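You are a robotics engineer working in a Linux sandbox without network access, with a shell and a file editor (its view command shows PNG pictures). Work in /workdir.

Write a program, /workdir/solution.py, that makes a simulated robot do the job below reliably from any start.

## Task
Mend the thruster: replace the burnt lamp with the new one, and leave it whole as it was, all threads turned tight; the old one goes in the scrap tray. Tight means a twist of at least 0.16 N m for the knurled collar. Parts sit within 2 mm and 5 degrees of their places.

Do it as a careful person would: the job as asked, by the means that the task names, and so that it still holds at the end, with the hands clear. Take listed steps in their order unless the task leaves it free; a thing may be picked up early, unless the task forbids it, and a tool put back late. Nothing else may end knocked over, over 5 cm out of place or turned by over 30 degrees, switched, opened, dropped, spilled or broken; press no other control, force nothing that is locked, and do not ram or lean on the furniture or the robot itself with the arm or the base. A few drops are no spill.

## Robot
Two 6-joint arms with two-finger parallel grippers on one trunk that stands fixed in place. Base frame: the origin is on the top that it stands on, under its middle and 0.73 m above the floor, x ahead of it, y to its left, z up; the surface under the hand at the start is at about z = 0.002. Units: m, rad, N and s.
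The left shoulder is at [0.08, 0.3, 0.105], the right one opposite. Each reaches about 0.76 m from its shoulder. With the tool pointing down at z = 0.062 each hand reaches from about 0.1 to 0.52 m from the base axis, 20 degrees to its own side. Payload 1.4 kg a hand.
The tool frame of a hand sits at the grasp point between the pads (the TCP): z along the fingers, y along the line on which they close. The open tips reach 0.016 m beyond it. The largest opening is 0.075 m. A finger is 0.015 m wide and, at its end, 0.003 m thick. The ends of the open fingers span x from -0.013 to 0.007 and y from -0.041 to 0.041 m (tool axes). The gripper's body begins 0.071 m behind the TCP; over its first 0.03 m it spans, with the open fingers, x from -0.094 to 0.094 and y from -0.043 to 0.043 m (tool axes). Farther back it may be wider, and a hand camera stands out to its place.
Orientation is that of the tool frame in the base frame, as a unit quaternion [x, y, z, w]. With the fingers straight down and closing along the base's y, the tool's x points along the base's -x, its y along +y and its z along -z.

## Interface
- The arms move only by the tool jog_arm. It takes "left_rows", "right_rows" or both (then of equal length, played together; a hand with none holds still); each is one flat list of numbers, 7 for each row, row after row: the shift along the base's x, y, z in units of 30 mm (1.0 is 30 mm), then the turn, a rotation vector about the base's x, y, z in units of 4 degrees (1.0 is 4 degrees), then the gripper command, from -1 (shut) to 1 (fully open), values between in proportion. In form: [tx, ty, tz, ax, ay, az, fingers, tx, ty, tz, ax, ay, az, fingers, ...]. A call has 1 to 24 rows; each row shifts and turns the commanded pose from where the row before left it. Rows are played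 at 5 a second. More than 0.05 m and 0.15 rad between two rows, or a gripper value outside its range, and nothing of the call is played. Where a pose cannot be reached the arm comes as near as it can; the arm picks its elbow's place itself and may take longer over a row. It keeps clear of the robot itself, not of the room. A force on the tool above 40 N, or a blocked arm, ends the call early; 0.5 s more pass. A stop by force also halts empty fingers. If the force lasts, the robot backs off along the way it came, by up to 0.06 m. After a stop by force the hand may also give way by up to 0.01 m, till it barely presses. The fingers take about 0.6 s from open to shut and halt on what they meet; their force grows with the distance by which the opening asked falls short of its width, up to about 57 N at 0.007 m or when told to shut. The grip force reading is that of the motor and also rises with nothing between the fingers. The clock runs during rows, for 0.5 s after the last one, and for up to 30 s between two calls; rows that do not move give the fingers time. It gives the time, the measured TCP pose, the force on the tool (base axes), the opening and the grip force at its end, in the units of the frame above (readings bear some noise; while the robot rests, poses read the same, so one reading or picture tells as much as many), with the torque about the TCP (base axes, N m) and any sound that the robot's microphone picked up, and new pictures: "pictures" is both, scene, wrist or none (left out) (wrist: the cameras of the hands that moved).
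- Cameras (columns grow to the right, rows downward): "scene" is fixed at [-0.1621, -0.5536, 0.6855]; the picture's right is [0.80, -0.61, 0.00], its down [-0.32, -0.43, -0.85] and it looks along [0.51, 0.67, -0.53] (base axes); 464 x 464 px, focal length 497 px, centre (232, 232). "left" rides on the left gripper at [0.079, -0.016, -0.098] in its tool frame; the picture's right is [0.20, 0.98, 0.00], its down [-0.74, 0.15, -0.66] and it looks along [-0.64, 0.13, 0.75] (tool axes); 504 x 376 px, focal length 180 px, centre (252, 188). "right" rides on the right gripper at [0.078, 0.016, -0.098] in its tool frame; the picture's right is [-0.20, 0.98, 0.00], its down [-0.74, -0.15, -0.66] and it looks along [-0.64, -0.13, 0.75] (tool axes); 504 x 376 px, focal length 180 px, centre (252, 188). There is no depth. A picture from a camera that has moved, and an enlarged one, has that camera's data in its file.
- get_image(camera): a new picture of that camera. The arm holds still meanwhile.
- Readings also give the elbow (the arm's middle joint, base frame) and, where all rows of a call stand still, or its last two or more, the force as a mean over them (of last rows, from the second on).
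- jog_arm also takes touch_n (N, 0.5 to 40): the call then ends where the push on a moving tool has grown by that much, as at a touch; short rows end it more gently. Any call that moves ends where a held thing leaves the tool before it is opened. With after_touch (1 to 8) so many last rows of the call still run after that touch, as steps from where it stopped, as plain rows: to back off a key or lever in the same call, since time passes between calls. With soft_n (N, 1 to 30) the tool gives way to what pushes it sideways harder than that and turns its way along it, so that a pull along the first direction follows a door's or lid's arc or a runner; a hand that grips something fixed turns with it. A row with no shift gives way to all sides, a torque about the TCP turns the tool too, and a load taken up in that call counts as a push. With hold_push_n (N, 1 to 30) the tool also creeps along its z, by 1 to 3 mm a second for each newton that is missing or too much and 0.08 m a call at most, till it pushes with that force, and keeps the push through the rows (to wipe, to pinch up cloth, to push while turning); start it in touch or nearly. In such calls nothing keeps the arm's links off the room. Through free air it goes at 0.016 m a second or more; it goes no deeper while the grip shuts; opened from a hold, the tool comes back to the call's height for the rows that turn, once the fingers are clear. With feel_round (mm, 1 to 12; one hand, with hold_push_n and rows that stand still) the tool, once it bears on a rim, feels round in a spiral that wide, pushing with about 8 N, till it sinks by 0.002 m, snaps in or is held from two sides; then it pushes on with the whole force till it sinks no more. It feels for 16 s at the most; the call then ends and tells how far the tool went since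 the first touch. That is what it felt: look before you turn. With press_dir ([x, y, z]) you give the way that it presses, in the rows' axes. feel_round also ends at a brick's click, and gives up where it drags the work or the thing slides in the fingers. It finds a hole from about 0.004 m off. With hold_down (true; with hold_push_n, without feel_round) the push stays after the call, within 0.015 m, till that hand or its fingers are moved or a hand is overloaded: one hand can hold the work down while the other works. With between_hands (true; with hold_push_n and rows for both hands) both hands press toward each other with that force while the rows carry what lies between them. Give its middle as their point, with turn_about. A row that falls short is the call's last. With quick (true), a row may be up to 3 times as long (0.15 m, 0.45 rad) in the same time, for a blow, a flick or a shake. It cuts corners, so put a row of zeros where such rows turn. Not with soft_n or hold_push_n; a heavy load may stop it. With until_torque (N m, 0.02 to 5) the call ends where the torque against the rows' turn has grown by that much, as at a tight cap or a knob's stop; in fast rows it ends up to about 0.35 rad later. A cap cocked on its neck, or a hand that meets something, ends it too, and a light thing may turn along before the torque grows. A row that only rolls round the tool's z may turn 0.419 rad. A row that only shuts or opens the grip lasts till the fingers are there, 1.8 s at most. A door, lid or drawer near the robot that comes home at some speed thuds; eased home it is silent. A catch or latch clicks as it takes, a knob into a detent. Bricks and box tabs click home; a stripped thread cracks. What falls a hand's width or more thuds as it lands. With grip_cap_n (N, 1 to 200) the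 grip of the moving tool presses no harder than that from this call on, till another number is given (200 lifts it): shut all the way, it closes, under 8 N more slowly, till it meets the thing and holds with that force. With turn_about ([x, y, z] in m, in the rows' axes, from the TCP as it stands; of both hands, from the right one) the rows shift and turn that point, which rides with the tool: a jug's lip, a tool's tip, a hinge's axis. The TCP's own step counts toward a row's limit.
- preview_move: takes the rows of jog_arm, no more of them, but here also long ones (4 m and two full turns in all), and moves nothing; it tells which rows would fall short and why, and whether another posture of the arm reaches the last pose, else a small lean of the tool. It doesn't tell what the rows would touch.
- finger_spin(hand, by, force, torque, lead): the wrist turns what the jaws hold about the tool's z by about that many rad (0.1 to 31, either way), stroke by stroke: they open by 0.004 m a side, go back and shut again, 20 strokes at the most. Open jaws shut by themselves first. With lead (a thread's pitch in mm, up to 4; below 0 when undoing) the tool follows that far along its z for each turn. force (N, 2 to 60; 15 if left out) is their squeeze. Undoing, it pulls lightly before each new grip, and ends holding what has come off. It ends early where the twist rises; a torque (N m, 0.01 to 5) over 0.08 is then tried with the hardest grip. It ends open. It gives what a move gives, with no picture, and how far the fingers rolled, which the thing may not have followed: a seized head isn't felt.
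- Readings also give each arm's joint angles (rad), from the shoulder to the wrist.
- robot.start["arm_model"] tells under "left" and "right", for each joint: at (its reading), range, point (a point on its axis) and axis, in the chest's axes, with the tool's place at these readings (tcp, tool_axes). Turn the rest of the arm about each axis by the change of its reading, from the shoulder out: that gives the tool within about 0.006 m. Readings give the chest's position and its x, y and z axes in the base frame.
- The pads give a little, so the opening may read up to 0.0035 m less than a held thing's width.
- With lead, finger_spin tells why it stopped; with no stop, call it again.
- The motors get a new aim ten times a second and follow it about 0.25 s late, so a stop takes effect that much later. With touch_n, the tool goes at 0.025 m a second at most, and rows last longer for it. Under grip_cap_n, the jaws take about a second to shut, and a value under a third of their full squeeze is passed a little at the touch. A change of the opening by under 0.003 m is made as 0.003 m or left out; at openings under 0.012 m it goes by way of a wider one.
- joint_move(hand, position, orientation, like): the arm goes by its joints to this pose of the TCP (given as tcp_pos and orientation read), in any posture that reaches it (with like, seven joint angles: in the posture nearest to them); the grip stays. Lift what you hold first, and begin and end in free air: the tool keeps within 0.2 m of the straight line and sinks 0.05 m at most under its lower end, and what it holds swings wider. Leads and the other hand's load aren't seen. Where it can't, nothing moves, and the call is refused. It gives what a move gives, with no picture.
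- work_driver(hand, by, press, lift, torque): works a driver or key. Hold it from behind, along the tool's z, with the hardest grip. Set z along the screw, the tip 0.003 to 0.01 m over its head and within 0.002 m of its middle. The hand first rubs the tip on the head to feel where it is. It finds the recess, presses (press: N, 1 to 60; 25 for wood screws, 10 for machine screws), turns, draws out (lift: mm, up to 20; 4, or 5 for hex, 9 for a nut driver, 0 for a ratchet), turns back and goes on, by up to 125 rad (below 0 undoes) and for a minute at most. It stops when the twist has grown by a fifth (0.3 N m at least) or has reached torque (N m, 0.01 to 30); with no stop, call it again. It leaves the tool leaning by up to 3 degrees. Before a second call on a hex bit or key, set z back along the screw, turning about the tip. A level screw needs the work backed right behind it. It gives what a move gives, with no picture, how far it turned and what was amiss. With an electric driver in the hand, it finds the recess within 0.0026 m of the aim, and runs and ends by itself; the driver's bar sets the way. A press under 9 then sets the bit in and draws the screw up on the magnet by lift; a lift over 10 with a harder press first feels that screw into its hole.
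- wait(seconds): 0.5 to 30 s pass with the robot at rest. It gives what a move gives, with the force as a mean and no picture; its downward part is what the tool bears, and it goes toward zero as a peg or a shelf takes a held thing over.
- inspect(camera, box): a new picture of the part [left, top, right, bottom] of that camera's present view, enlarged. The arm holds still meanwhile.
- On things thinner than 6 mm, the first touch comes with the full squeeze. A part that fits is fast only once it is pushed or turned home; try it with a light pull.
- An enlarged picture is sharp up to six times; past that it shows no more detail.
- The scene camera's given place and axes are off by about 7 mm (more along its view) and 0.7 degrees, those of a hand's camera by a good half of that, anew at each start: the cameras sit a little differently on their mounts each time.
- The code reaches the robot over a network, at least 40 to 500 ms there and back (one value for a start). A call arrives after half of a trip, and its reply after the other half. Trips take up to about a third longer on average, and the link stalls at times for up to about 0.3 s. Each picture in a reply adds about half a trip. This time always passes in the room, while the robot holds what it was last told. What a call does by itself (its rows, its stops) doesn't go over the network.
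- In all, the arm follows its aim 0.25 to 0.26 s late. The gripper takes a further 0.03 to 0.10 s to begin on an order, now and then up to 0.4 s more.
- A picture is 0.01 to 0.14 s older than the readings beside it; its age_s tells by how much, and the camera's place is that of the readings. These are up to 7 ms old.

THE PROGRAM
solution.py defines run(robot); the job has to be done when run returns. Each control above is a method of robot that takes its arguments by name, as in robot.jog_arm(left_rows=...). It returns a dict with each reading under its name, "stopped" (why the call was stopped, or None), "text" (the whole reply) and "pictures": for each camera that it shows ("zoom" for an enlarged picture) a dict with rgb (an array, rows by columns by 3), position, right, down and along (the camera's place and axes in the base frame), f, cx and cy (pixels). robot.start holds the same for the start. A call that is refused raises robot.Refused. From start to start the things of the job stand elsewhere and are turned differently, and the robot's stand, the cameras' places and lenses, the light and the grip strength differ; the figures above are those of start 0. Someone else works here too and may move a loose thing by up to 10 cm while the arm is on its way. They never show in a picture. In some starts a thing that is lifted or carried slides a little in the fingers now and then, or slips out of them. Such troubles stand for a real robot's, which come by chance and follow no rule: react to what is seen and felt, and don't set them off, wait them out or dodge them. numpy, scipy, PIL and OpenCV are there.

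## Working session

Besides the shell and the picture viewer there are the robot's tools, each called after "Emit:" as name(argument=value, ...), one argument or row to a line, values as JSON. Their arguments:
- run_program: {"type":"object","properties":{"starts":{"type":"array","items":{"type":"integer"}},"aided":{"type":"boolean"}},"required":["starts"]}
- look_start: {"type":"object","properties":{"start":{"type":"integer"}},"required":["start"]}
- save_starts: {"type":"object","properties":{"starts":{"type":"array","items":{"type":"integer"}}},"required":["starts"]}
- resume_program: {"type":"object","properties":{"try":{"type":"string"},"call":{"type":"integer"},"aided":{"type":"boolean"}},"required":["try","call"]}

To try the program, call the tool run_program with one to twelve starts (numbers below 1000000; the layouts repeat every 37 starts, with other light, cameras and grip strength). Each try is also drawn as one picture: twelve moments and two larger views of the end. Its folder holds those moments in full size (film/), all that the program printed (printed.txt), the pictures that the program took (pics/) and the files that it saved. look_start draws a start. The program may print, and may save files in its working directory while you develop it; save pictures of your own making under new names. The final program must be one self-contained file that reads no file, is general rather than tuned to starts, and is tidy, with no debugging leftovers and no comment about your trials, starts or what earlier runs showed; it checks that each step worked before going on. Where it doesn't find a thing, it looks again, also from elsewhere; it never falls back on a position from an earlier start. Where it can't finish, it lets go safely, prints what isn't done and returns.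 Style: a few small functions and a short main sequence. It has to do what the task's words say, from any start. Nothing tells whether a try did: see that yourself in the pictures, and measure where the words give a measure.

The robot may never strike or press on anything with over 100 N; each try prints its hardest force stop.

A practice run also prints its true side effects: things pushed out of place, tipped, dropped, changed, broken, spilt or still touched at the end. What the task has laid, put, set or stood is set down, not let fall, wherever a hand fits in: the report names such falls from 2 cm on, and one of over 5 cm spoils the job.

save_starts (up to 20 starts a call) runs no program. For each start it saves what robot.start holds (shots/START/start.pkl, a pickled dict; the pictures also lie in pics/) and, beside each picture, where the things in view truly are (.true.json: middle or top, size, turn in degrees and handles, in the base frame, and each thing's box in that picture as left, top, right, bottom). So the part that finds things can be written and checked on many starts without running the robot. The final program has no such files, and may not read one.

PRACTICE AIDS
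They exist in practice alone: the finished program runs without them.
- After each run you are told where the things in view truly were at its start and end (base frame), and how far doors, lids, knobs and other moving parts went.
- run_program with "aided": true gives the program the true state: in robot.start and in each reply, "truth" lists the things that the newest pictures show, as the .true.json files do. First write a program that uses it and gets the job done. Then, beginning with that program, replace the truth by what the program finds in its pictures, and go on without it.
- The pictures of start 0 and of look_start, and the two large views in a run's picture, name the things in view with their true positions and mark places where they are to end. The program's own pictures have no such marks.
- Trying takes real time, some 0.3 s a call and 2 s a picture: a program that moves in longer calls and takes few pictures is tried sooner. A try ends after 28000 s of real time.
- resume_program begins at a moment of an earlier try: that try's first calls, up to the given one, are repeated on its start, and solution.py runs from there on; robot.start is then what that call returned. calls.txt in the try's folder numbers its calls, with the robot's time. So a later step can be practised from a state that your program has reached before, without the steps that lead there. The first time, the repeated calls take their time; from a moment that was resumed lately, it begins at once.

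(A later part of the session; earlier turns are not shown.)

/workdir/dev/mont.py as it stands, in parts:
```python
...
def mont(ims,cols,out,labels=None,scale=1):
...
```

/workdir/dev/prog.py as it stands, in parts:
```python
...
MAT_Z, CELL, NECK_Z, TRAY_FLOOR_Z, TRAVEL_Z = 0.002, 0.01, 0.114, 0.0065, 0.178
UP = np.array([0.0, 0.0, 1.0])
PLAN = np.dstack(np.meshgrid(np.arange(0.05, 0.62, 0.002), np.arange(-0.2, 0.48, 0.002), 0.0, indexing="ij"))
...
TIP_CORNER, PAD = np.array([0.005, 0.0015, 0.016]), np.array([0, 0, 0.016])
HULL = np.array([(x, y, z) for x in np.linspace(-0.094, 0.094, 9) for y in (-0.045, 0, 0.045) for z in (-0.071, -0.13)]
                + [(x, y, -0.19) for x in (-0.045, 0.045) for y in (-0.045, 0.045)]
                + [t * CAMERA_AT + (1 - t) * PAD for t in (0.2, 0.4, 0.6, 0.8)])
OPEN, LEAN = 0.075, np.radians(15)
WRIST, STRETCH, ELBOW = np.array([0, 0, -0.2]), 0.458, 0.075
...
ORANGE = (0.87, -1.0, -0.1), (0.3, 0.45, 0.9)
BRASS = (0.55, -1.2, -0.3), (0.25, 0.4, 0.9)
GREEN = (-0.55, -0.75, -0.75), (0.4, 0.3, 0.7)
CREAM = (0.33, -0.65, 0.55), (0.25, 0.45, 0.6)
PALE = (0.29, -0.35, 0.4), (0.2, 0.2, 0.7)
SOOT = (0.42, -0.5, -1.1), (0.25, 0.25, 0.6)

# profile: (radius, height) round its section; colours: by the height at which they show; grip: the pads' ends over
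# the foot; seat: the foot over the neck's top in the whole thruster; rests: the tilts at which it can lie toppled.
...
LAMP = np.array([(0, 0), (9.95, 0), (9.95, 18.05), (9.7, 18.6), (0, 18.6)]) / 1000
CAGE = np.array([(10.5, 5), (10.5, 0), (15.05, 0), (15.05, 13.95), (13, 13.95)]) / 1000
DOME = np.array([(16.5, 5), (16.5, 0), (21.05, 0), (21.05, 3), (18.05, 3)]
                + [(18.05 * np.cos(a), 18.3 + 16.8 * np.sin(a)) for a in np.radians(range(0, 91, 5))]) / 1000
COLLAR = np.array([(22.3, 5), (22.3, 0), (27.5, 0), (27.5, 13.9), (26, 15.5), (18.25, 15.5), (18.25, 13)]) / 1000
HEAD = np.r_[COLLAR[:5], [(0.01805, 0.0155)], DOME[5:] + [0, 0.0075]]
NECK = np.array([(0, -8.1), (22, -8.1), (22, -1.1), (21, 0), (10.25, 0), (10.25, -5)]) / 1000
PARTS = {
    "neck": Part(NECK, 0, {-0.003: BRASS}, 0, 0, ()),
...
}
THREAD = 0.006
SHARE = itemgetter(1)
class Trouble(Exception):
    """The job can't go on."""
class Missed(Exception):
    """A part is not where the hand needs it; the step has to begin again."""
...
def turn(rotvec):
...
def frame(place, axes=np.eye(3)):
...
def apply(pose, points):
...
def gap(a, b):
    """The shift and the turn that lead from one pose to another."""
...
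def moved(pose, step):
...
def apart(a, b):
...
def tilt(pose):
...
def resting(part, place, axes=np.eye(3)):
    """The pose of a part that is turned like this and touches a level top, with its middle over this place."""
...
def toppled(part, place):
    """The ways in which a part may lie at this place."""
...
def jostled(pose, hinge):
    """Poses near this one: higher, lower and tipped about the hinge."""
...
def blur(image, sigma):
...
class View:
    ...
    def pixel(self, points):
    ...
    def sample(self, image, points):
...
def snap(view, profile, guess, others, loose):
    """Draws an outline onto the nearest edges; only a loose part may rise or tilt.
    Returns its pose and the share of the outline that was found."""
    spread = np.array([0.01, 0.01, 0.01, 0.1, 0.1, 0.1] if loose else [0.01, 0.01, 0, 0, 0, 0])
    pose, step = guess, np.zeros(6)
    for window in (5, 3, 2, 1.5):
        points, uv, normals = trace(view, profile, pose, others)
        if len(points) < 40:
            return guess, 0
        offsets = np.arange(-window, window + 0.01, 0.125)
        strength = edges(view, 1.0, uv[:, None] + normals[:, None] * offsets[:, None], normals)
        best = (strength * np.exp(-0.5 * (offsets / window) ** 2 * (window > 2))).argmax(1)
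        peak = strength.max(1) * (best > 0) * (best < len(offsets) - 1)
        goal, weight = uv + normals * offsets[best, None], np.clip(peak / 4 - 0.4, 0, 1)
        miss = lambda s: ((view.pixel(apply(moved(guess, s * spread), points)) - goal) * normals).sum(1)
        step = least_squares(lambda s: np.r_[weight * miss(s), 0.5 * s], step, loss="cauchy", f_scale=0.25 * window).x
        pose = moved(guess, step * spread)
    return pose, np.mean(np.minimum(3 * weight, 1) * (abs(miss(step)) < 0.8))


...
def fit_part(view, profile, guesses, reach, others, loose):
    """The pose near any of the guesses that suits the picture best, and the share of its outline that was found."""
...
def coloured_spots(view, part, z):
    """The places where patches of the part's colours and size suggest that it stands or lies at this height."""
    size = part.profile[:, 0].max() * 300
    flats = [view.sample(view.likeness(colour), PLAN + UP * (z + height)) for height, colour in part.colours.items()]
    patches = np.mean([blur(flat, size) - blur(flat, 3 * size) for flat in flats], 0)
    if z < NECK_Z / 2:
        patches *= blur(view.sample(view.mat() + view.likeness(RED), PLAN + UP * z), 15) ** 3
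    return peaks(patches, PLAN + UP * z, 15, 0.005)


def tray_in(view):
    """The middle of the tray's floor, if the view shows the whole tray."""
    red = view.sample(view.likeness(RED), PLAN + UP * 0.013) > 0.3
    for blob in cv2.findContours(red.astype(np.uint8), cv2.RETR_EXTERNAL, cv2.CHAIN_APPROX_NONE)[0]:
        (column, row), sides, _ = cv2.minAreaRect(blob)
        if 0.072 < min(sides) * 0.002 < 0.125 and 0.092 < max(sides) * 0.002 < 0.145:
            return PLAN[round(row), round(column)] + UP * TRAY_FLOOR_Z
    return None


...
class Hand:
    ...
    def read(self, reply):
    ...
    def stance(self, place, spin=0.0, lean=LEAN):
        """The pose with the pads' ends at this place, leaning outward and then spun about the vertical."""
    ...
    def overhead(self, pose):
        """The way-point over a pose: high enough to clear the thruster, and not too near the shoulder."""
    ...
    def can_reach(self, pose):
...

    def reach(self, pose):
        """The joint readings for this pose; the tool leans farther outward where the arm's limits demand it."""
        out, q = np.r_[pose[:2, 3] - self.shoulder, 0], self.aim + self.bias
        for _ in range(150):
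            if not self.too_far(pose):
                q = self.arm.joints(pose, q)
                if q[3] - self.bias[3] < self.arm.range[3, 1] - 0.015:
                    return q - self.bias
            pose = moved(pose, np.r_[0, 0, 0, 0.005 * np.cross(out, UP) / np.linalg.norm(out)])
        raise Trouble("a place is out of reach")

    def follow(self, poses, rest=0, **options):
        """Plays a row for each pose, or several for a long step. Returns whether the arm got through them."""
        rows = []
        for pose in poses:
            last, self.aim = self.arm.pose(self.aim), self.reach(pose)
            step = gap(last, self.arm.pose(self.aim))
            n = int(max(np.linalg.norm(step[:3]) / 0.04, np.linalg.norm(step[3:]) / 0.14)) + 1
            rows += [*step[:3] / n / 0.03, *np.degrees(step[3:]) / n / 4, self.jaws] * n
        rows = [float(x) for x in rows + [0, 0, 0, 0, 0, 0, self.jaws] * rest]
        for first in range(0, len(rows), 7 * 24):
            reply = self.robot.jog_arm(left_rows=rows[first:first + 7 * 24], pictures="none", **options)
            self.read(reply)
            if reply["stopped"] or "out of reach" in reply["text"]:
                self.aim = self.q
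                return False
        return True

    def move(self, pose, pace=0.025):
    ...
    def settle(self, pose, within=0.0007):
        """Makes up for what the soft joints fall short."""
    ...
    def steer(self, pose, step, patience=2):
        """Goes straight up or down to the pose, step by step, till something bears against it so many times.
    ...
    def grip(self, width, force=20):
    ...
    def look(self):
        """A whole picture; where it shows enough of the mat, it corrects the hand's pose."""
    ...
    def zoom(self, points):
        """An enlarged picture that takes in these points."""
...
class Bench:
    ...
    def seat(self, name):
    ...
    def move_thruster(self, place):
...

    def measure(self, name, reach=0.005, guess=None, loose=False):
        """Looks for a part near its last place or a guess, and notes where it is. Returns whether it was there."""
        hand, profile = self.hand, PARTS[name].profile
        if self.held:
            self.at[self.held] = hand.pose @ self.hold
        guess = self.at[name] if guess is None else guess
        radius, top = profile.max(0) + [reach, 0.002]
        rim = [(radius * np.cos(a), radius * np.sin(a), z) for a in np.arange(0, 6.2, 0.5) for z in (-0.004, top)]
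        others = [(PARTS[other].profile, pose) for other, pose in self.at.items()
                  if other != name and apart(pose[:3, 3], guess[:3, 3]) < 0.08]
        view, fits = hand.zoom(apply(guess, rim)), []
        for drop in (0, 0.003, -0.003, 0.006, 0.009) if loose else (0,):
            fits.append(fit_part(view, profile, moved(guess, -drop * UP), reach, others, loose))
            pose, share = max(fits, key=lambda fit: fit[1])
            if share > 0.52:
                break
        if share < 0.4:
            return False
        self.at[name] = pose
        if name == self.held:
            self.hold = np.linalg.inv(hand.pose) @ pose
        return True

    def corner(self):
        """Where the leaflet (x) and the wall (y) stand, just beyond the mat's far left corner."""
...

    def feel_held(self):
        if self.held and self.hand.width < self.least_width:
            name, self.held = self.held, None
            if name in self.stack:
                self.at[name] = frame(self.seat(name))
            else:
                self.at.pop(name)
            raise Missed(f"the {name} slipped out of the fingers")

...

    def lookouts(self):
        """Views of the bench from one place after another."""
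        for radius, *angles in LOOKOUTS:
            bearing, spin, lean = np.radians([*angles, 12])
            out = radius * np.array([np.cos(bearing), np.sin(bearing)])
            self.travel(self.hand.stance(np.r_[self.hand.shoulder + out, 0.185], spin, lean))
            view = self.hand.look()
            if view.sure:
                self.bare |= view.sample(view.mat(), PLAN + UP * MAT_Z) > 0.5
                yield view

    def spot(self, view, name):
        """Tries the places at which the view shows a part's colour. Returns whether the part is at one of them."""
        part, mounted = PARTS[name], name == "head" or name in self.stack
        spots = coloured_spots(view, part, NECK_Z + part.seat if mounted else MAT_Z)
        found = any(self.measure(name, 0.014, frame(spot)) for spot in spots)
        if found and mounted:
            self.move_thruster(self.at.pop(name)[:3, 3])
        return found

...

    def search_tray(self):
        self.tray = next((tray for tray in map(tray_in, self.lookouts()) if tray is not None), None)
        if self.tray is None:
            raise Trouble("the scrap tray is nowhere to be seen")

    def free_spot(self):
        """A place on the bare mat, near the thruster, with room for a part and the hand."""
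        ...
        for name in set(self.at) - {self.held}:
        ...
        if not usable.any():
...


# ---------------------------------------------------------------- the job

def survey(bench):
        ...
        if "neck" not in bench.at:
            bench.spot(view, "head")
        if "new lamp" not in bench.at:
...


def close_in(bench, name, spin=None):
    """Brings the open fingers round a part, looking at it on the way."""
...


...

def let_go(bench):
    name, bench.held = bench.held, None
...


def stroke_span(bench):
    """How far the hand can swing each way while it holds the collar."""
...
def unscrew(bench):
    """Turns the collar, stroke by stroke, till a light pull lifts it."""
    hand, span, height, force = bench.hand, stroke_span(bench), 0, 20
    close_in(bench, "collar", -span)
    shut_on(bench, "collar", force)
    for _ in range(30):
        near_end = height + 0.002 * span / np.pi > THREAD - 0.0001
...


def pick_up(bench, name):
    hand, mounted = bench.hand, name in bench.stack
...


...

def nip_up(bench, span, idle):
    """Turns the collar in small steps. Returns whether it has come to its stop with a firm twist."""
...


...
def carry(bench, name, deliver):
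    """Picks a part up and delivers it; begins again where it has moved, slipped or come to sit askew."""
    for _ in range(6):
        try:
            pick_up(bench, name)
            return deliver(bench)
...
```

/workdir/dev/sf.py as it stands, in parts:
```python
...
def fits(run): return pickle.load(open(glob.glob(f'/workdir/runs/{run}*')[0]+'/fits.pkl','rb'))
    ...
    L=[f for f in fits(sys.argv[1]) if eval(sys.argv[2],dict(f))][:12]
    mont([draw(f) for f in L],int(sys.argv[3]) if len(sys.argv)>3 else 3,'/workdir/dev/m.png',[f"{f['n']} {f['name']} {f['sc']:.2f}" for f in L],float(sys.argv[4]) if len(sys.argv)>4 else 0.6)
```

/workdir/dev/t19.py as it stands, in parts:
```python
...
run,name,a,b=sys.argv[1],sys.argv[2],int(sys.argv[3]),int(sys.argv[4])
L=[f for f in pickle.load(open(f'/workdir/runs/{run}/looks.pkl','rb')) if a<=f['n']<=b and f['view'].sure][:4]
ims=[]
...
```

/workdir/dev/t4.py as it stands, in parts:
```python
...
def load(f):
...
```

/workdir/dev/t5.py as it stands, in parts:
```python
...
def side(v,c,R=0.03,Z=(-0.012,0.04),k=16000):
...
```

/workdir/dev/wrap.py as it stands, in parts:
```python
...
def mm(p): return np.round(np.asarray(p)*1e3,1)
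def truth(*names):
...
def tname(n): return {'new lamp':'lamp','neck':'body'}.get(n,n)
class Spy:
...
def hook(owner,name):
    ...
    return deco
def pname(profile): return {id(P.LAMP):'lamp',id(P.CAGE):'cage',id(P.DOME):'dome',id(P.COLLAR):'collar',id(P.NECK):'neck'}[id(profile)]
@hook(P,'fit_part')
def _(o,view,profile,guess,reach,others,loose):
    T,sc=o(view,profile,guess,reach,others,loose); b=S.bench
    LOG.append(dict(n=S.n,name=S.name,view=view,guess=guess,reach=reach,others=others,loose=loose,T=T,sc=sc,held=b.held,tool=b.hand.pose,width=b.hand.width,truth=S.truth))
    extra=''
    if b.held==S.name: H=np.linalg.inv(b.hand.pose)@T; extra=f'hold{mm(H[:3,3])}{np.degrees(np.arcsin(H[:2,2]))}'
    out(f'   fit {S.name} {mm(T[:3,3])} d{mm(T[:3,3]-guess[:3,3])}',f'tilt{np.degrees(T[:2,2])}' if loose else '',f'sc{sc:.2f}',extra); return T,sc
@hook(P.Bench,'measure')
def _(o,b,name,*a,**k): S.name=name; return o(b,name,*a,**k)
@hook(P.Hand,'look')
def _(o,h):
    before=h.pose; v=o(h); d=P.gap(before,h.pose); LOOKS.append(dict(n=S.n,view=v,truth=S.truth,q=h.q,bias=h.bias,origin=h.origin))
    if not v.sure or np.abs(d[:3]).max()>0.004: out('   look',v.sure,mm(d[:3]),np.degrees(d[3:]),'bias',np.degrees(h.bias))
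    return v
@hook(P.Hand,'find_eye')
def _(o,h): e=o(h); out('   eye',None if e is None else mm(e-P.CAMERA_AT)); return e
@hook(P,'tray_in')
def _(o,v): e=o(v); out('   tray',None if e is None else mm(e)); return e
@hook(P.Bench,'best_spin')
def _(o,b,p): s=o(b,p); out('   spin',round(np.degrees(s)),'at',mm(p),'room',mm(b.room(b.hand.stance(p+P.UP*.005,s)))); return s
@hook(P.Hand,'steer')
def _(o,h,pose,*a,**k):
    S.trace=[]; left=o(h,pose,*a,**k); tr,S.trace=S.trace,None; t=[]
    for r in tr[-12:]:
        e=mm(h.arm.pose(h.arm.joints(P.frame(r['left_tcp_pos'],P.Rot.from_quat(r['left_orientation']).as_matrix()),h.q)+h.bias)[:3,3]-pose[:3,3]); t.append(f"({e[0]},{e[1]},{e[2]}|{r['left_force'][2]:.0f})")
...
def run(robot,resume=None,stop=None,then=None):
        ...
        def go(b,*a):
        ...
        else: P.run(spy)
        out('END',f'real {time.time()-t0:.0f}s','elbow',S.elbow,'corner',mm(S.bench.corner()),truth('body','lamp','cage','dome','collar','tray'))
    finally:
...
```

```bash
cd /workdir; python3 - <<'E'
s=open('dev/prog.py').read()
def rep(a,b,n=1):
    global s
    assert s.count(a)==n,(s.count(a),a)
    s=s.replace(a,b)
def between(a,b,new):
    global s
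    i=s.index(a); j=s.index(b,i); s=s[:i]+new+s[j:]

between('# profile: (radius, height)','LAMP = ','''# Sections of the round parts, as (radius, height) from the foot's inside round the outside to the top's inside.
''')
between('PARTS = {','THREAD = ','''
# colours: by the height at which they show; grip: the pads' ends over the foot; seat: the foot over the neck's top in
# the whole thruster; rests: the tilts at which the part can lie when it has toppled.
Part = namedtuple("Part", "profile radius height colours grip seat rests")
PARTS = {
    "neck": Part(NECK, 0.022, 0, {-0.003: BRASS}, 0, 0, ()),
    "head": Part(HEAD, 0.0275, 0.043, {0.026: ORANGE}, 0, -0.0075, ()),
    "burnt lamp": Part(LAMP, 0.01, 0.0186, {0.01: SOOT}, 0.0115, -0.0083, (90,)),
    "new lamp": Part(LAMP, 0.01, 0.0186, {0.003: GREEN, 0.018: CREAM}, 0.0115, -0.0083, (90, 180)),
    "cage": Part(CAGE, 0.015, 0.022, {0.01: PALE}, 0.005, 0, (90, 166)),
    "dome": Part(DOME, 0.021, 0.035, {0.018: ORANGE}, 0.009, 0, (101,)),
    "collar": Part(COLLAR, 0.0275, 0.0155, {0.015: PALE}, 0.004, -0.0075, (90, 180)),
}
''')
rep('''    size = part.profile[:, 0].max() * 300
''','')
rep("np.mean([blur(flat, size) - blur(flat, 3 * size) for flat in flats], 0)","np.mean([blur(flat, part.radius * 300) - blur(flat, part.radius * 900) for flat in flats], 0)")
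rep('''def tray_in(view):''','''def green_end_down(view, pose):
    """The new lamp's outline fits either way round: turns its pose so that the green end is the foot."""
    part = PARTS["new lamp"]
    ends = apply(pose, [0 * UP, part.height * UP])
    near = np.linalg.norm(ends - view.pose[:3, 3], axis=1).argmin()
    r, g, b = view.sample(blur(view.rgb, 3), ends[None])[0, near]
    return pose if (g > 1.25 * r) == (near == 0) else pose @ frame(part.height * UP, turn([np.pi, 0, 0]))


def tray_in(view):''')

between('    def measure(self','    def feel_held','''    def measure(self, name, reach=0.005, guess=None, loose=False, rivals=()):
        """Looks for a part near its last place or a guess, and notes where it is. Returns whether it was there.
        Where the guess fits poorly, the rivals are tried, and for a loose part the poses next to it."""
        hand, part = self.hand, PARTS[name]
        if self.held:
            self.at[self.held] = hand.pose @ self.hold
        guess = self.at[name] if guess is None else guess
        rim = (part.radius + reach) * np.array([(np.cos(a), np.sin(a), 0) for a in np.arange(0, 6.2, 0.5)])
        view = hand.zoom(apply(guess, np.r_[rim - UP * 0.004, rim + UP * (part.height + 0.002)]))
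        others = [(PARTS[other].profile, pose) for other, pose in self.at.items()
                  if other != name and apart(pose[:3, 3], guess[:3, 3]) < 0.08]
        pose, share = fit_part(view, part.profile, [guess], reach, others, loose)
        rivals = [*rivals, *jostled(guess, hand.pose[:3, 1])] if loose else rivals
        if rivals and share < 0.55:
            pose, share = max((pose, share), fit_part(view, part.profile, rivals, reach, others, True), key=SHARE)
        if share < (0.5 if tilt(pose) > tilt(guess) + 0.5 else 0.4):
            return False
        self.at[name] = pose
        if name == self.held:
            self.hold = np.linalg.inv(hand.pose) @ pose
        elif name == "new lamp" and (loose or rivals):
            self.at[name] = green_end_down(view, pose)
        return True

    def corners(self):
        """The near right and the far left corner of the mat, with a margin. The leaflet and the wall stand there."""
        mat = PLAN[self.bare.sum(1) > 40][:, self.bare.sum(0) > 40, :2]
        return mat[0, 0] - 0.05, mat[-1, -1] + 0.05

    def room(self, pose):
        """How far the hand, and its camera's line of sight, stay from all but the things between the fingers."""
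        hull, (near, far) = apply(pose, HULL), self.corners()
        lying = [(at[:3, 3], 0.03, 0.05) for at in self.at.values() if at[2, 3] < NECK_Z / 2] + [(self.tray, 0.06, 0.03)]
        columns = [(self.place("neck"), 0.03, 0.165), (self.hand.shoulder, 0.06, 0.2)]
        columns += [column for column in lying if apart(column[0], apply(pose, PAD)) > 0.025]
        gaps = [apart(hull[hull[:, 2] < top], middle).min(initial=1) - radius for middle, radius, top in columns]
        return min(*gaps, *far - hull[:, :2].max(0), hull[hull[:, 2] < 0.1, 1].min(initial=1) - near[1])

    def ease(self, pose):
        """The room for the whole arm, up to 25 mm, on its way down to a pose on the bench; -1 where it can't go."""
        hand = self.hand
        if apply(pose, HULL)[:, 2].min() < 0.009 or not (hand.can_reach(pose) and hand.can_reach(moved(pose, UP * 0.035))):
            return -1
        elbow = max(hand.arm.elbow(hand.reach(stop, hand.arm.home))[1] for stop in (pose, hand.overhead(pose)))
        return min(self.room(pose), self.corners()[1][1] - ELBOW - elbow, 0.025)

    def best_spin(self, place):
        """The hand's spin for work at this place."""
        spins = np.radians(range(-105, 106, 15)) if place[2] < NECK_Z / 2 else [0]
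        return max(spins, key=lambda spin: self.ease(self.hand.stance(place + UP * 0.005, spin)) - 0.003 * abs(spin))

    def travel(self, pose):
        """Takes the hand to a pose by way of the height that clears the thruster, unwinding it for a wide turn."""
        hand, way = self.hand, [pose]
        shift, spin = np.linalg.norm(gap(hand.pose, pose).reshape(2, 3) * [[1, 1, 0], [1, 1, 1]], axis=1)
        if shift > 0.02 or spin > 0.5:
            way = [hand.overhead(hand.pose), hand.overhead(pose), pose]
        if spin > 1.6:
            way.insert(1, hand.stance((apply(way[0], PAD) + apply(way[1], PAD)) / 2))
        for stop in way:
            if np.abs(gap(hand.pose, stop)).max() > 0.002 and not hand.move(stop):
                self.feel_held()
                raise Trouble("the arm was stopped on its way")

''')
between('    def feel_held','    def lookouts','''    def lose(self, name):
        """Forgets where a part is, so that it will be searched for."""
        self.at.pop(name, None)
        self.stack = [other for other in self.stack if other != name]

    def feel_held(self):
        if self.held and self.hand.width < self.least_width:
            name, self.held = self.held, None
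            if name != "collar" or name not in self.stack:
                self.lose(name)
            raise Missed(f"the {name} slipped out of the fingers")

    def see_held(self):
        """Measures the held part. Returns whether it sits in the fingers about as it was meant to."""
        self.feel_held()
        meant = np.linalg.inv(self.hand.stance(UP * PARTS[self.held].grip))
        return (self.measure(self.held, 0.005, loose=True) and abs(self.hold[2, 3] - meant[2, 3]) < 0.005
                and np.linalg.norm(self.hold[:3, 2] - meant[:3, 2]) < 0.14)

    def carrying(self, place, spin=0.0, lean=None):
        """The hand's pose that has the held part's foot at this place, upright unless the hand's lean is given."""
        axes = self.hand.stance(place, spin, LEAN if lean is None else lean)[:3, :3]
        if lean is None:
            axes = turn(np.cross(axes @ self.hold[:3, 2], UP)) @ axes
        return frame(place - axes @ self.hold[:3, 3], axes)

''')
between('    def spot(self','    def search_tray','''    def spot_thruster(self, view, name):
        """Tries the places at which the view shows the colour of the thruster's topmost part."""
        spots = coloured_spots(view, PARTS[name], NECK_Z + PARTS[name].seat)
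        found = any(self.measure(name, 0.014, frame(spot)) for spot in spots)
        if found:
            self.move_thruster(self.at.pop(name)[:3, 3])
        return found

    def spot(self, view, name):
        """Tries the places at which the view shows a loose part's colours, on the bench and on the thruster."""
        part = PARTS[name]
        for spot in coloured_spots(view, part, MAT_Z):
            if self.tray is not None and apart(spot, self.tray) < 0.04:
                spot[2] = TRAY_FLOOR_Z
            if self.measure(name, 0.014, frame(spot), rivals=toppled(part, spot) if "neck" in self.at else ()):
                return True
        return "neck" in self.at and any(self.measure(name, 0.014, frame(spot), True, toppled(part, spot))
                                         for spot in coloured_spots(view, part, NECK_Z) if apart(spot, self.place("neck")) < 0.02)

    def search(self, name):
        spot = self.spot_thruster if name == "head" or name in self.stack else self.spot
        if not any(spot(view, name) for view in self.lookouts()):
            raise Trouble(f"the {name} is nowhere to be seen")

''')
between('    def free_spot','# ---------------------------------------------------------------- the job','''    def free_spots(self):
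        """Places on the bare mat with room for a part and the hand, the best and nearest to the thruster first."""
        bare = cv2.morphologyEx(self.bare.astype(np.uint8), cv2.MORPH_CLOSE, np.ones((4, 4)))
        for name in set(self.at) - {self.held}:
            bare[apart(PLAN, self.place(name)) < 0.035] = 0
        bare[apart(PLAN, self.tray) < 0.06] = 0
        clear = cv2.distanceTransform(bare, cv2.DIST_L2, 5)[::5, ::5] * 0.002
        spots = PLAN[::5, ::5] + UP * MAT_Z
        usable = (clear > 0.04) & (abs(apart(spots, self.hand.shoulder) - 0.33) < 0.11)
        if not usable.any():
            raise Trouble("the mat has no room for a part")
        merits = [min(free, 0.055) + min(self.room(self.hand.stance(spot + UP * 0.005)), 0.04) / 2
                  - 0.05 * apart(spot, self.place("neck")) for spot, free in zip(spots[usable], clear[usable])]
        return spots[usable][np.argsort(merits)[::-1]]


''')
rep('bench.spot(view, "head")','bench.spot_thruster(view, "head")')
rep('''    def reach(self, pose):
        """The joint readings for this pose; the tool leans farther outward where the arm's limits demand it."""
        out, q = np.r_[pose[:2, 3] - self.shoulder, 0], self.aim + self.bias
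''','''    def reach(self, pose, near):
        """The joint readings for this pose; the tool leans farther outward where the arm's limits demand it."""
        out, q = np.r_[pose[:2, 3] - self.shoulder, 0], near + self.bias
''')
rep("self.arm.pose(self.aim), self.reach(pose)","self.arm.pose(self.aim), self.reach(pose, self.aim)")
between('def close_in(','def let_go','''def close_in(bench, name, grasp):
    """Brings the open fingers round a part, looking at it on the way."""
    hand, part = bench.hand, PARTS[name]
    grasp, clear = moved(grasp, -bench.place(name)), part.height + 0.008 - part.grip
    over = lambda rise: moved(grasp, bench.place(name) + UP * rise)
    bench.travel(over(max(0.04, clear + 0.015)))
    hand.grip(2 * part.radius + 0.018)
    for rise, reach in ((clear, 0.014), (0.004, 0.006), (0, 0.005)):
        hand.look()
        if not bench.measure(name, reach, loose=name == "collar" or name not in bench.stack):
            hand.move(moved(hand.pose, UP * 0.02))
            bench.search("head" if name == "collar" and name in bench.stack else name)
            raise Missed(f"the {name} has moved")
        hand.move(over(rise), 0.01) if rise else hand.settle(over(0))


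def shut_on(bench, name, force=20):
    hand = bench.hand
    hand.grip(0, force)
    bench.held, bench.hold = name, np.linalg.inv(hand.pose) @ bench.at[name]
    bench.least_width = max(hand.width - 0.005, 1.4 * PARTS[name].radius)
    bench.feel_held()


''')
rep('''    hand, span, height, force = bench.hand, stroke_span(bench), 0, 20
    close_in(bench, "collar", -span)
    shut_on(bench, "collar", force)
''','''    hand, span, force = bench.hand, stroke_span(bench), 20
    close_in(bench, "collar", hand.stance(bench.place("collar") + UP * PARTS["collar"].grip, -span))
    shut_on(bench, "collar", force)
    height = bench.place("collar")[2] - bench.seat("collar")[2]
''')
between('def pick_up(','def nip_up','''def lift(bench):
    hand, name = bench.hand, bench.held
    goal = bench.carrying(bench.place(name)) if name in bench.stack else hand.pose
    left = hand.steer(moved(goal, UP * 0.035), 0.005)
    bench.feel_held()
    if left > 0.01:
        raise Trouble(f"the {name} is stuck")
    bench.stack = [other for other in bench.stack if other != name]
    bench.see_held()


def hover(bench, place):
    """Carries the held part over a place on the bench. Returns what the camera sees there."""
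    bench.travel(bench.hand.stance(place + UP * 0.095, bench.best_spin(place)))
    return bench.hand.look()


def set_down(bench, place, spin, lean=None):
    """Lowers the held part onto a level top, upright unless the hand's lean is given."""
    hand, name, part = bench.hand, bench.held, PARTS[bench.held]

    def over(rise):
        pose = bench.carrying(place, spin, lean)
        return moved(pose, resting(part, place, (pose @ bench.hold)[:3, :3])[:3, 3] - place + UP * rise)

    bench.travel(over(0.02))
    hand.look()
    bench.see_held()
    left = hand.steer(over(-0.002), 0.005)
    bench.feel_held()
    if left > 0.009:
        raise Trouble(f"something is in the way of the {name}")
    let_go(bench)
    hand.move(moved(hand.pose, UP * 0.05), 0.012)
    hand.look()
    axis = bench.at[name][:3, 2]
    rest = min(np.radians([0, *part.rests]), key=lambda angle: abs(angle - tilt(bench.at[name])))
    guess = resting(part, place, turn(UP * np.arctan2(axis[1], axis[0])) @ turn([0, rest, 0]))
    if not bench.measure(name, 0.012, guess, rest > 0, toppled(part, place)):
        bench.lose(name)


def bare_spot(bench, choose):
    """Carries the held part over the free spot that choose picks, having seen that it is still bare."""
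    while True:
        place = choose(bench.free_spots())
        view, near = hover(bench, place), apart(PLAN, place) < 0.028
        if view.sample(view.mat(), PLAN + UP * MAT_Z)[near].mean() > 0.93:
            return place
        bench.bare[near] = False


def park(bench):
    """Stands the held part on the bare mat."""
    place = bare_spot(bench, lambda spots: spots[0])
    set_down(bench, place, bench.best_spin(place))


def grasp_across(bench, name):
    """The grasp across a toppled part from which the hand can turn it farthest toward upright."""
    hand, axis = bench.hand, bench.at[name][:3, 2]
    middle = bench.place(name) + axis * min(PARTS[name].profile[:, 1].max() / 2, 0.012)
    middle[2] = max(middle[2], MAT_Z + 0.01)
    grasps = [hand.stance(middle, spin, lean) @ frame(UP * 0.005)
              for spin in np.radians(range(-120, 121, 10)) for lean in LEANS[1:-1]]
    ups = [hand.stance(middle, 0, lean)[2, :3] for lean in LEANS[[1, -2]]]
    return max((grasp for grasp in grasps if abs(axis @ grasp[:3, 1]) < 0.1),
               key=lambda grasp: 200 * min(bench.ease(grasp), 0.008) + max(ups @ grasp[:3, :3].T @ axis))


def turn_over(bench, name):
    """Takes a toppled part with the hand leaning one way, and lays it down with the hand leaning the other way."""
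    hand, part = bench.hand, PARTS[name]
    close_in(bench, name, grasp_across(bench, name))
    shut_on(bench, name)
    lift(bench)

    def laying(place, spin, lean):
        axes = (hand.stance(place, spin, lean) @ bench.hold)[:3, :3]
        return bench.carrying(resting(part, place, axes)[:3, 3], spin, lean)

    def shortfall(lean):
        pose = laying(PLAN[0, 0] + UP * MAT_Z, 0, lean)
        too_low = apply(pose, HULL)[:, 2].min() < 0.01
        return min(rest + 2 * abs(rest - tilt(pose @ bench.hold)) for rest in np.radians([0, *part.rests])) + 9 * too_low

    def best_berth(spots):
        ease = lambda place, spin: (10 * min(bench.ease(laying(place, spin, lean)), 0.01)
                                    + min(bench.ease(hand.stance(place + UP * 0.008, spin, -np.clip(lean, -0.69, 0.69))), 0.01))
        return max(((place, spin) for place in spots for spin in np.radians([-100, -80, 80, 100])), key=lambda b: ease(*b))

    lean = min(LEANS, key=shortfall)
    place = bare_spot(bench, lambda spots: best_berth(spots[::len(spots) // 40 + 1])[0])
    set_down(bench, *best_berth([place]), lean)


def pick_up(bench, name):
    if name not in bench.at:
        bench.search(name)
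    if tilt(bench.at[name]) > 0.5:
        turn_over(bench, name)
        raise Missed(f"the {name} lay toppled")
    if name == "collar" and name in bench.stack:
        unscrew(bench)
    else:
        place = bench.place(name)
        close_in(bench, name, bench.hand.stance(place + UP * PARTS[name].grip, bench.best_spin(place)))
        shut_on(bench, name)
    lift(bench)


def scrap(bench):
    """Stands the held part in the tray."""
    for _ in range(4):
        tray = tray_in(hover(bench, bench.tray))
        if tray is None:
            bench.search_tray()
        elif apart(tray, bench.tray) > 0.015:
            bench.tray = tray
        else:
            return set_down(bench, tray, bench.best_spin(bench.tray))
    raise Trouble("the scrap tray can't be reached")


def see_thruster(bench):
    """Measures the neck, or the dome where that hides it."""
    name = "dome" if "dome" in bench.stack else "neck"
    if not bench.measure(name, 0.012):
        bench.search(name)
        return False
    if name == "neck" or apart(bench.place(name), bench.place("neck")) > 0.002:
        bench.move_thruster(bench.place(name))
    return True


def lower_onto_neck(bench, rest):
    """Lowers the held part along the neck's axis till its foot rests so far over the neck's top.
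    Where it catches, the next try aims a little to one side."""
    hand, name = bench.hand, bench.held
    clear = {"dome": 0.03, "collar": 0.042}.get(name, 0.02)
    for tries in range(10):
        aside = 0.0005 * (tries > 1) * np.array([np.cos(2.4 * tries), np.sin(2.4 * tries), 0])
        over = lambda height: bench.carrying(bench.place("neck") + aside + UP * height)
        bench.travel(over(clear))
        hand.look()
        if not bench.see_held():
            park(bench)
            raise Missed(f"the {name} sat askew in the fingers")
        if see_thruster(bench):
            hand.settle(over(clear), 0.0012)
            left = hand.steer(over(rest - 0.002), 0.003, patience=5)
            bench.feel_held()
            if left < 0.004:
                return
            hand.steer(over(clear), 0.006)
    raise Trouble(f"the {name} doesn't go down to its place")


def mount(bench):
    """Seats the held part on the thruster and checks that it is centred."""
    hand, name = bench.hand, bench.held
    lower_onto_neck(bench, PARTS[name].seat)
    let_go(bench)
    hand.move(moved(hand.pose, UP * 0.045), 0.01)
    hand.look()
    if not bench.measure(name, guess=frame(bench.seat(name))) or apart(bench.place(name), bench.place("neck")) > 0.002:
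        bench.lose(name)
        raise Missed(f"the {name} is not on its seat")
    bench.stack.append(name)


''')
rep("OPEN, LEAN = 0.075, np.radians(15)","OPEN, LEAN, LEANS = 0.075, np.radians(15), np.radians(range(-50, 51, 10))")
rep('''    for _ in range(6):
        try:
            pick_up''','''    for _ in range(12):
        try:
            pick_up''')
open('dev/prog.py','w').write(s)

s=open('dev/wrap.py').read()
between("@hook(P,'fit_part')","@hook(P.Bench,'measure')",'''@hook(P,'fit_part')
def _(o,view,profile,guesses,reach,others,loose):
    T,sc=o(view,profile,guesses,reach,others,loose); b=S.bench; guess=guesses[0]
    LOG.append(dict(n=S.n,name=S.name,view=view,guess=guess,guesses=guesses,reach=reach,others=others,loose=loose,T=T,sc=sc,held=b.held,tool=b.hand.pose,width=b.hand.width,truth=S.truth))
    extra=''
    if b.held==S.name: H=np.linalg.inv(b.hand.pose)@T; extra=f'hold{mm(H[:3,3])}{np.degrees(np.arcsin(H[:2,2]))}'
    out(f'   fit {S.name} {mm(T[:3,3])}',f'd{mm(T[:3,3]-guess[:3,3])}' if len(guesses)==1 else f'x{len(guesses)}',f'tilt{np.degrees(P.tilt(T)):.0f}@{np.degrees(np.arctan2(T[1,2],T[0,2])):.0f}' if loose else '',f'sc{sc:.2f}',extra); return T,sc
@hook(P,'green_end_down')
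def _(o,view,pose):
    r=o(view,pose)
    if r is not pose: out('   !! flipped')
    return r
@hook(P,'set_down')
def _(o,b,place,spin,lean=None):
    out('   set_down',mm(place),round(np.degrees(spin)),lean and round(np.degrees(lean))); return o(b,place,spin,lean)
@hook(P,'grasp_across')
def _(o,b,name):
    g=o(b,name); out('   grasp across',mm(g[:3,3]),'z',g[:3,2].round(2),'ease',mm(b.ease(g)),truth(tname(name))); return g
''')
rep("mm(S.bench.corner())","mm(S.bench.corners())")
between("@hook(P.Bench,'best_spin')","@hook(P.Hand,'steer')","""@hook(P.Bench,'best_spin')
def _(o,b,p):
    s=o(b,p)
    if p[2]<0.05: out('   spin',round(np.degrees(s)),'at',mm(p),'ease',mm(b.ease(b.hand.stance(p+P.UP*.005,s))))
    return s
""")
rep("""def pname(profile): return {id(P.LAMP):'lamp',id(P.CAGE):'cage',id(P.DOME):'dome',id(P.COLLAR):'collar',id(P.NECK):'neck'}[id(profile)]
""","")
open('dev/wrap.py','w').write(s)
E
cat > dev/rf.py <<'E'
"""refit logged fits: rf.py run 'expr'"""
import sys,time; sys.path.insert(0,'/workdir/dev')
from sf import *
np.set_printoptions(precision=1,suppress=True)
conv=lambda p:next(v.profile for v in P.PARTS.values() if abs(v.profile[:,0].max()-p[:,0].max())<2e-4 and abs(v.profile[:,1].max()-p[:,1].max())<2e-4)
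D={}
for run in sys.argv[1].split(','):
  seen=set()
  for f in fits(run):
    if not eval(sys.argv[2],dict(f)) or f['n'] in seen: continue
    seen.add(f['n']); oth=[(conv(p),T) for p,T in f['others']]; pr=P.PARTS[f['name']].profile
    t=time.time(); T,sc=P.fit_part(f['view'],pr,[f['guess']],f['reach'],oth,f['loose'])
    if f['loose'] and sc<0.55: T,sc=max((T,sc),P.fit_part(f['view'],pr,P.jostled(f['guess'],f['tool'][:3,1]),f['reach'],oth,True),key=P.SHARE)
    d=(T[:3,3]-f['T'][:3,3])*1e3; u=f['T'][:2,3]-f['view'].pose[:2,3]
    if f['sc']>0.45: D.setdefault((f['name'],f['held']==f['name']),[]).append([d[:2]@u/np.linalg.norm(u),d[2],sc-f['sc']])
    if abs(sc-f['sc'])>0.08 or (sc>0.4 and np.abs(d).max()>0.8): print(run,f['n'],f['name'],f"{f['sc']:.2f}->{sc:.2f}",T[:3,3]*1e3,d,round(np.degrees(P.tilt(T))),f'{time.time()-t:.2f}s')
for k,v in D.items(): print(k,len(v),[round(float(x),2) for x in np.median(v,0)])
E
python3 dev/rf.py 027_start9,027_start10,027_start6,027_start3,026_start17 'True'
```

```text
027_start9 239 cage 0.58->0.50 [244.8 153.2 149.1] [ 0.8 -0.3 -1.1] 1 3.71s
027_start9 246 cage 0.63->0.69 [380.3 319.2  25.8] [-1.2 -0.2  1.2] 1 0.31s
027_start9 263 burnt lamp 0.61->0.76 [244.3 152.7 105.7] [ 0. -0.  0.] 0 0.25s
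027_start9 302 burnt lamp 0.63->0.75 [366.4 200.5   6.5] [-0. -0.  0.] 0 0.19s
027_start9 495 cage 0.59->0.56 [378.3 322.9  32.9] [-1.3 -0.3  1.5] 1 0.19s
027_start9 632 collar 0.21->0.80 [244.  152.2 157.8] [-4.4  3.3  1.6] 8 10.94s
027_start9 633 collar 0.24->0.83 [243.9 152.3 158. ] [ 0.5 -0.2  0.4] 8 12.49s
027_start9 640 collar 0.22->0.82 [289.9 286.6  25. ] [-0.7 -0.1  0.7] 7 9.80s
027_start9 641 collar 0.24->0.84 [289.8 286.7  25. ] [-4.6  0.6  0.7] 7 9.62s
027_start10 225 cage 0.47->0.39 [416.7 266.1 153.5] [-2.9 -0.8  2.6] 2 3.52s
027_start10 253 burnt lamp 0.46->0.56 [420.1 266.6 105.7] [0.1 0.1 0. ] 0 0.18s
027_start10 289 burnt lamp 0.50->0.59 [302.1 393.2   6.5] [ 0.1 -0.1  0. ] 0 0.26s
027_start10 385 cage 0.55->0.46 [268.8 210.6  34.1] [ 0.4  0.  -0.7] 2 3.38s
027_start10 390 cage 0.57->0.55 [425.9 267.4 126.1] [ 0.8  0.2 -1.1] 2 2.92s
027_start6 6 new lamp 0.66->0.55 [296.6 149.7   2. ] [ 0.1 -0.1  0. ] 0 0.25s
027_start6 231 cage 0.48->0.41 [396.6 122.  151.8] [-1.6  0.3  1.8] 2 3.69s
027_start6 238 cage 0.65->0.56 [460.1 323.   25.1] [-0.9 -0.2  1. ] 0 0.27s
027_start6 257 burnt lamp 0.47->0.58 [399.  121.8 105.7] [0.1 0.  0. ] 0 0.30s
027_start6 275 burnt lamp 0.54->0.53 [400.  121.6 141.2] [-0.9  0.3  1. ] 1 4.11s
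027_start6 295 burnt lamp 0.53->0.62 [293.7 291.4   6.5] [ 0. -0.  0.] 0 0.20s
027_start6 301 new lamp 0.64->0.66 [296.  150.4   3.3] [-0.1  0.7  1. ] 0 0.24s
027_start6 304 new lamp 0.59->0.50 [296.  148.2   2.1] [ 0.1 -1.3 -0. ] 4 4.01s
027_start6 307 new lamp 0.67->0.71 [296.  150.2   3. ] [-0.1  0.8  0.8] 0 0.39s
027_start6 362 cage 0.65->0.60 [460.  321.   30.6] [ 0.6  0.2 -1. ] 2 4.32s
027_start6 367 cage 0.52->0.48 [390.8 119.4 131.1] [-1.5  0.3  1.7] 1 4.29s
027_start6 469 collar 0.65->0.56 [399.1 122.4 152.4] [-0.3  0.1  0.2] 1 0.54s
027_start3 243 cage 0.49->0.54 [270.9  80.1  23.5] [ 0.9 -0.4 -1.3] 1 2.97s
027_start3 301 burnt lamp 0.52->0.65 [301.3 341.9   6.5] [ 0. -0.  0.] 0 0.20s
027_start3 363 cage 0.85->0.77 [269.9  81.3   3.3] [-0.9  0.7  1.2] 0 0.18s
026_start17 222 cage 0.51->0.55 [227.  162.1 149.7] [-0.9  0.5  1.1] 1 3.38s
026_start17 229 cage 0.57->0.68 [390.3 208.3  21.7] [ 1.1 -0.3 -1.4] 0 3.51s
026_start17 248 burnt lamp 0.54->0.65 [228.  161.7 105.7] [ 0. -0.  0.] 0 0.22s
026_start17 254 burnt lamp 0.54->0.65 [228.  161.7 105.7] [ 0. -0.  0.] 0 0.15s
026_start17 285 burnt lamp 0.63->0.72 [214.  378.2   6.5] [ 0. -0.  0.] 0 0.16s
026_start17 291 new lamp 0.65->0.62 [395.8 301.1   2.7] [-0.6  0.   0.9] 0 3.60s
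026_start17 345 cage 0.88->0.85 [390.  210.4   2.8] [-0.6  0.5  0.8] 0 0.23s
('head', False) 5 [0.0, 0.0, 0.0]
('new lamp', False) 25 [-0.5, 0.57, 0.01]
('collar', False) 116 [-0.13, 0.08, -0.0]
('collar', True) 20 [-0.35, 0.26, -0.02]
('dome', False) 40 [0.0, 0.0, 0.0]
('dome', True) 20 [-0.35, 0.22, 0.0]
('cage', False) 40 [0.0, 0.0, 0.0]
('cage', True) 19 [-0.55, 0.48, -0.02]
('burnt lamp', False) 20 [0.05, 0.0, 0.07]
('burnt lamp', True) 10 [-0.54, 0.52, -0.0]
('new lamp', True) 16 [-0.54, 0.51, 0.01]
('neck', False) 41 [0.0, 0.0, 0.0]
```

```bash
cd /workdir; python3 - <<'E'
s=open('dev/prog.py').read()
def rep(a,b,n=1):
    global s
    assert s.count(a)==n,(s.count(a),a)
    s=s.replace(a,b)
rep('''    spread = np.array([0.01, 0.01, 0.01, 0.1, 0.1, 0.1] if loose else [0.01, 0.01, 0, 0, 0, 0])
    pose, step = guess, np.zeros(6)
''','''    posed = lambda s: moved(guess, [*0.01 * s[:3] * [1, 1, loose], *0.1 * loose * guess[:3, :2] @ s[3:]])
    pose, step = guess, np.zeros(5)
''')
rep("apply(moved(guess, s * spread), points)","apply(posed(s), points)")
rep("pose = moved(guess, step * spread)","pose = posed(step)")
open('dev/prog.py','w').write(s)
E
python3 dev/rf.py 027_start9,027_start10,027_start6,027_start3,026_start17 'loose'
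```

```text
027_start9 632 collar 0.21->0.81 [244.3 152.  157.6] [-4.1  3.1  1.3] 8 8.61s
027_start9 633 collar 0.24->0.83 [244.3 152.1 157.7] [ 0.8 -0.4  0.1] 8 10.66s
027_start9 640 collar 0.22->0.83 [290.4 286.6  24.7] [-0.3 -0.1  0.4] 7 9.00s
027_start9 641 collar 0.24->0.86 [290.2 286.7  24.7] [-4.2  0.7  0.4] 7 7.70s
027_start6 275 burnt lamp 0.54->0.54 [400.  121.6 141.1] [-0.8  0.4  1. ] 0 3.16s
027_start3 243 cage 0.49->0.56 [270.9  80.1  23.4] [ 1.  -0.5 -1.3] 1 3.60s
026_start17 222 cage 0.51->0.53 [227.3 161.8 149.4] [-0.5  0.2  0.9] 0 3.59s
026_start17 291 new lamp 0.65->0.61 [395.9 301.2   2.7] [-0.6  0.   0.8] 0 0.21s
('collar', False) 111 [-0.0, -0.0, 0.0]
('collar', True) 20 [-0.0, -0.0, 0.0]
('dome', True) 20 [-0.0, 0.0, -0.0]
('cage', True) 19 [-0.0, 0.0, 0.0]
('burnt lamp', True) 10 [-0.57, 0.53, 0.0]
('new lamp', False) 15 [-0.53, 0.57, -0.0]
('new lamp', True) 16 [-0.52, 0.5, 0.01]
('cage', False) 15 [0.0, 0.0, 0.0]
('dome', False) 15 [0.0, -0.0, 0.0]
```

```bash
cd /workdir; sed -i 's/if rivals and share < 0.55:/if rivals and share < 0.52:/' dev/prog.py; cat > dev/t16.py <<'E'
"""rank of the true place among the coloured spots, in high looks"""
import sys; sys.path.insert(0,'/workdir/dev')
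from sf import *
from collections import Counter
R={}
for pre in sys.argv[1].split(','):
  for d in sorted(glob.glob(f'/workdir/runs/{pre}*')):
    for f in pickle.load(open(d+'/looks.pkl','rb')):
        v=f['view']
        if not v.sure or v.pose[2,3]<0.26 or not f['truth']: continue
        t={x['name']:np.array(x['centre']) for x in f['truth'] if 'centre' in x}
        for name,tn in (('new lamp','lamp'),('cage','vane cage'),('dome','thruster dome'),('collar','knurled collar'),('burnt lamp','burnt lamp')):
            if tn not in t or t[tn][2]>0.04: continue
            uv=v.pixel(t[tn])
            if not (15<uv[0]<490 and 15<uv[1]<150): continue
            sp=P.coloured_spots(v,P.PARTS[name],0.002)
            hit=np.nonzero(P.apart(sp,t[tn])<0.028)[0] if len(sp) else []
            R.setdefault(name,[]).append((hit[0] if len(hit) else -1,len(sp),d[-7:],f['n']))
for k,r in R.items(): print(k,Counter(int(x[0]) for x in r),'mean spots',np.mean([x[1] for x in r]).round(1),[x[2:] for x in r if x[0]<0][:10])
E
python3 dev/t16.py 026,027
```

```text
new lamp Counter({0: 69, -1: 7}) mean spots 3.0 [('start18', 21), ('start18', 22), ('start10', 18), ('start10', 19), ('start15', 4), ('start15', 10), ('start15', 14)]
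collar Counter({0: 15, 2: 8, -1: 7, 1: 6}) mean spots 3.0 [('start18', 151), ('start18', 475), ('start18', 499), ('start18', 524), ('start30', 250), ('start36', 483), ('start13', 159)]
burnt lamp Counter({0: 7, -1: 4, 1: 4, 2: 2}) mean spots 2.8 [('start18', 451), ('start18', 505), ('start18', 511), ('_start5', 331)]
dome Counter({0: 11}) mean spots 2.5 []
cage Counter({0: 4, 1: 2, -1: 1}) mean spots 3.0 [('start33', 399)]
```

```bash
cd /workdir; cat > dev/t22.py <<'E'
import sys; sys.path.insert(0,'/workdir/dev')
from sf import *
ims=[];lab=[]
for a in sys.argv[1:]:
    run,n,name=a.split(':')
    f=[f for f in pickle.load(open(f'/workdir/runs/{run}/looks.pkl','rb')) if f['n']==int(n)][0]; v=f['view']; im=v.rgb.copy()
    for i,s in enumerate(P.coloured_spots(v,P.PARTS[name],0.002)):
        u=v.pixel(s+P.UP*0.01).astype(int); cv2.circle(im,tuple(int(x) for x in u),12,(255,0,255),1); cv2.putText(im,str(i),(int(u[0])+12,int(u[1])),0,0.5,(255,0,255))
    ims.append(Image.fromarray(im)); lab.append(a)
mont(ims,4,'/workdir/dev/m.png',lab,1)
E
python3 dev/t22.py "026_start18:21:new lamp" "027_start10:18:new lamp" "027_start15:10:new lamp" 026_start18:475:collar 026_start30:250:collar 027_start13:159:collar "026_start18:451:burnt lamp" 026_start33:399:cage
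```

```text
(no output)
```

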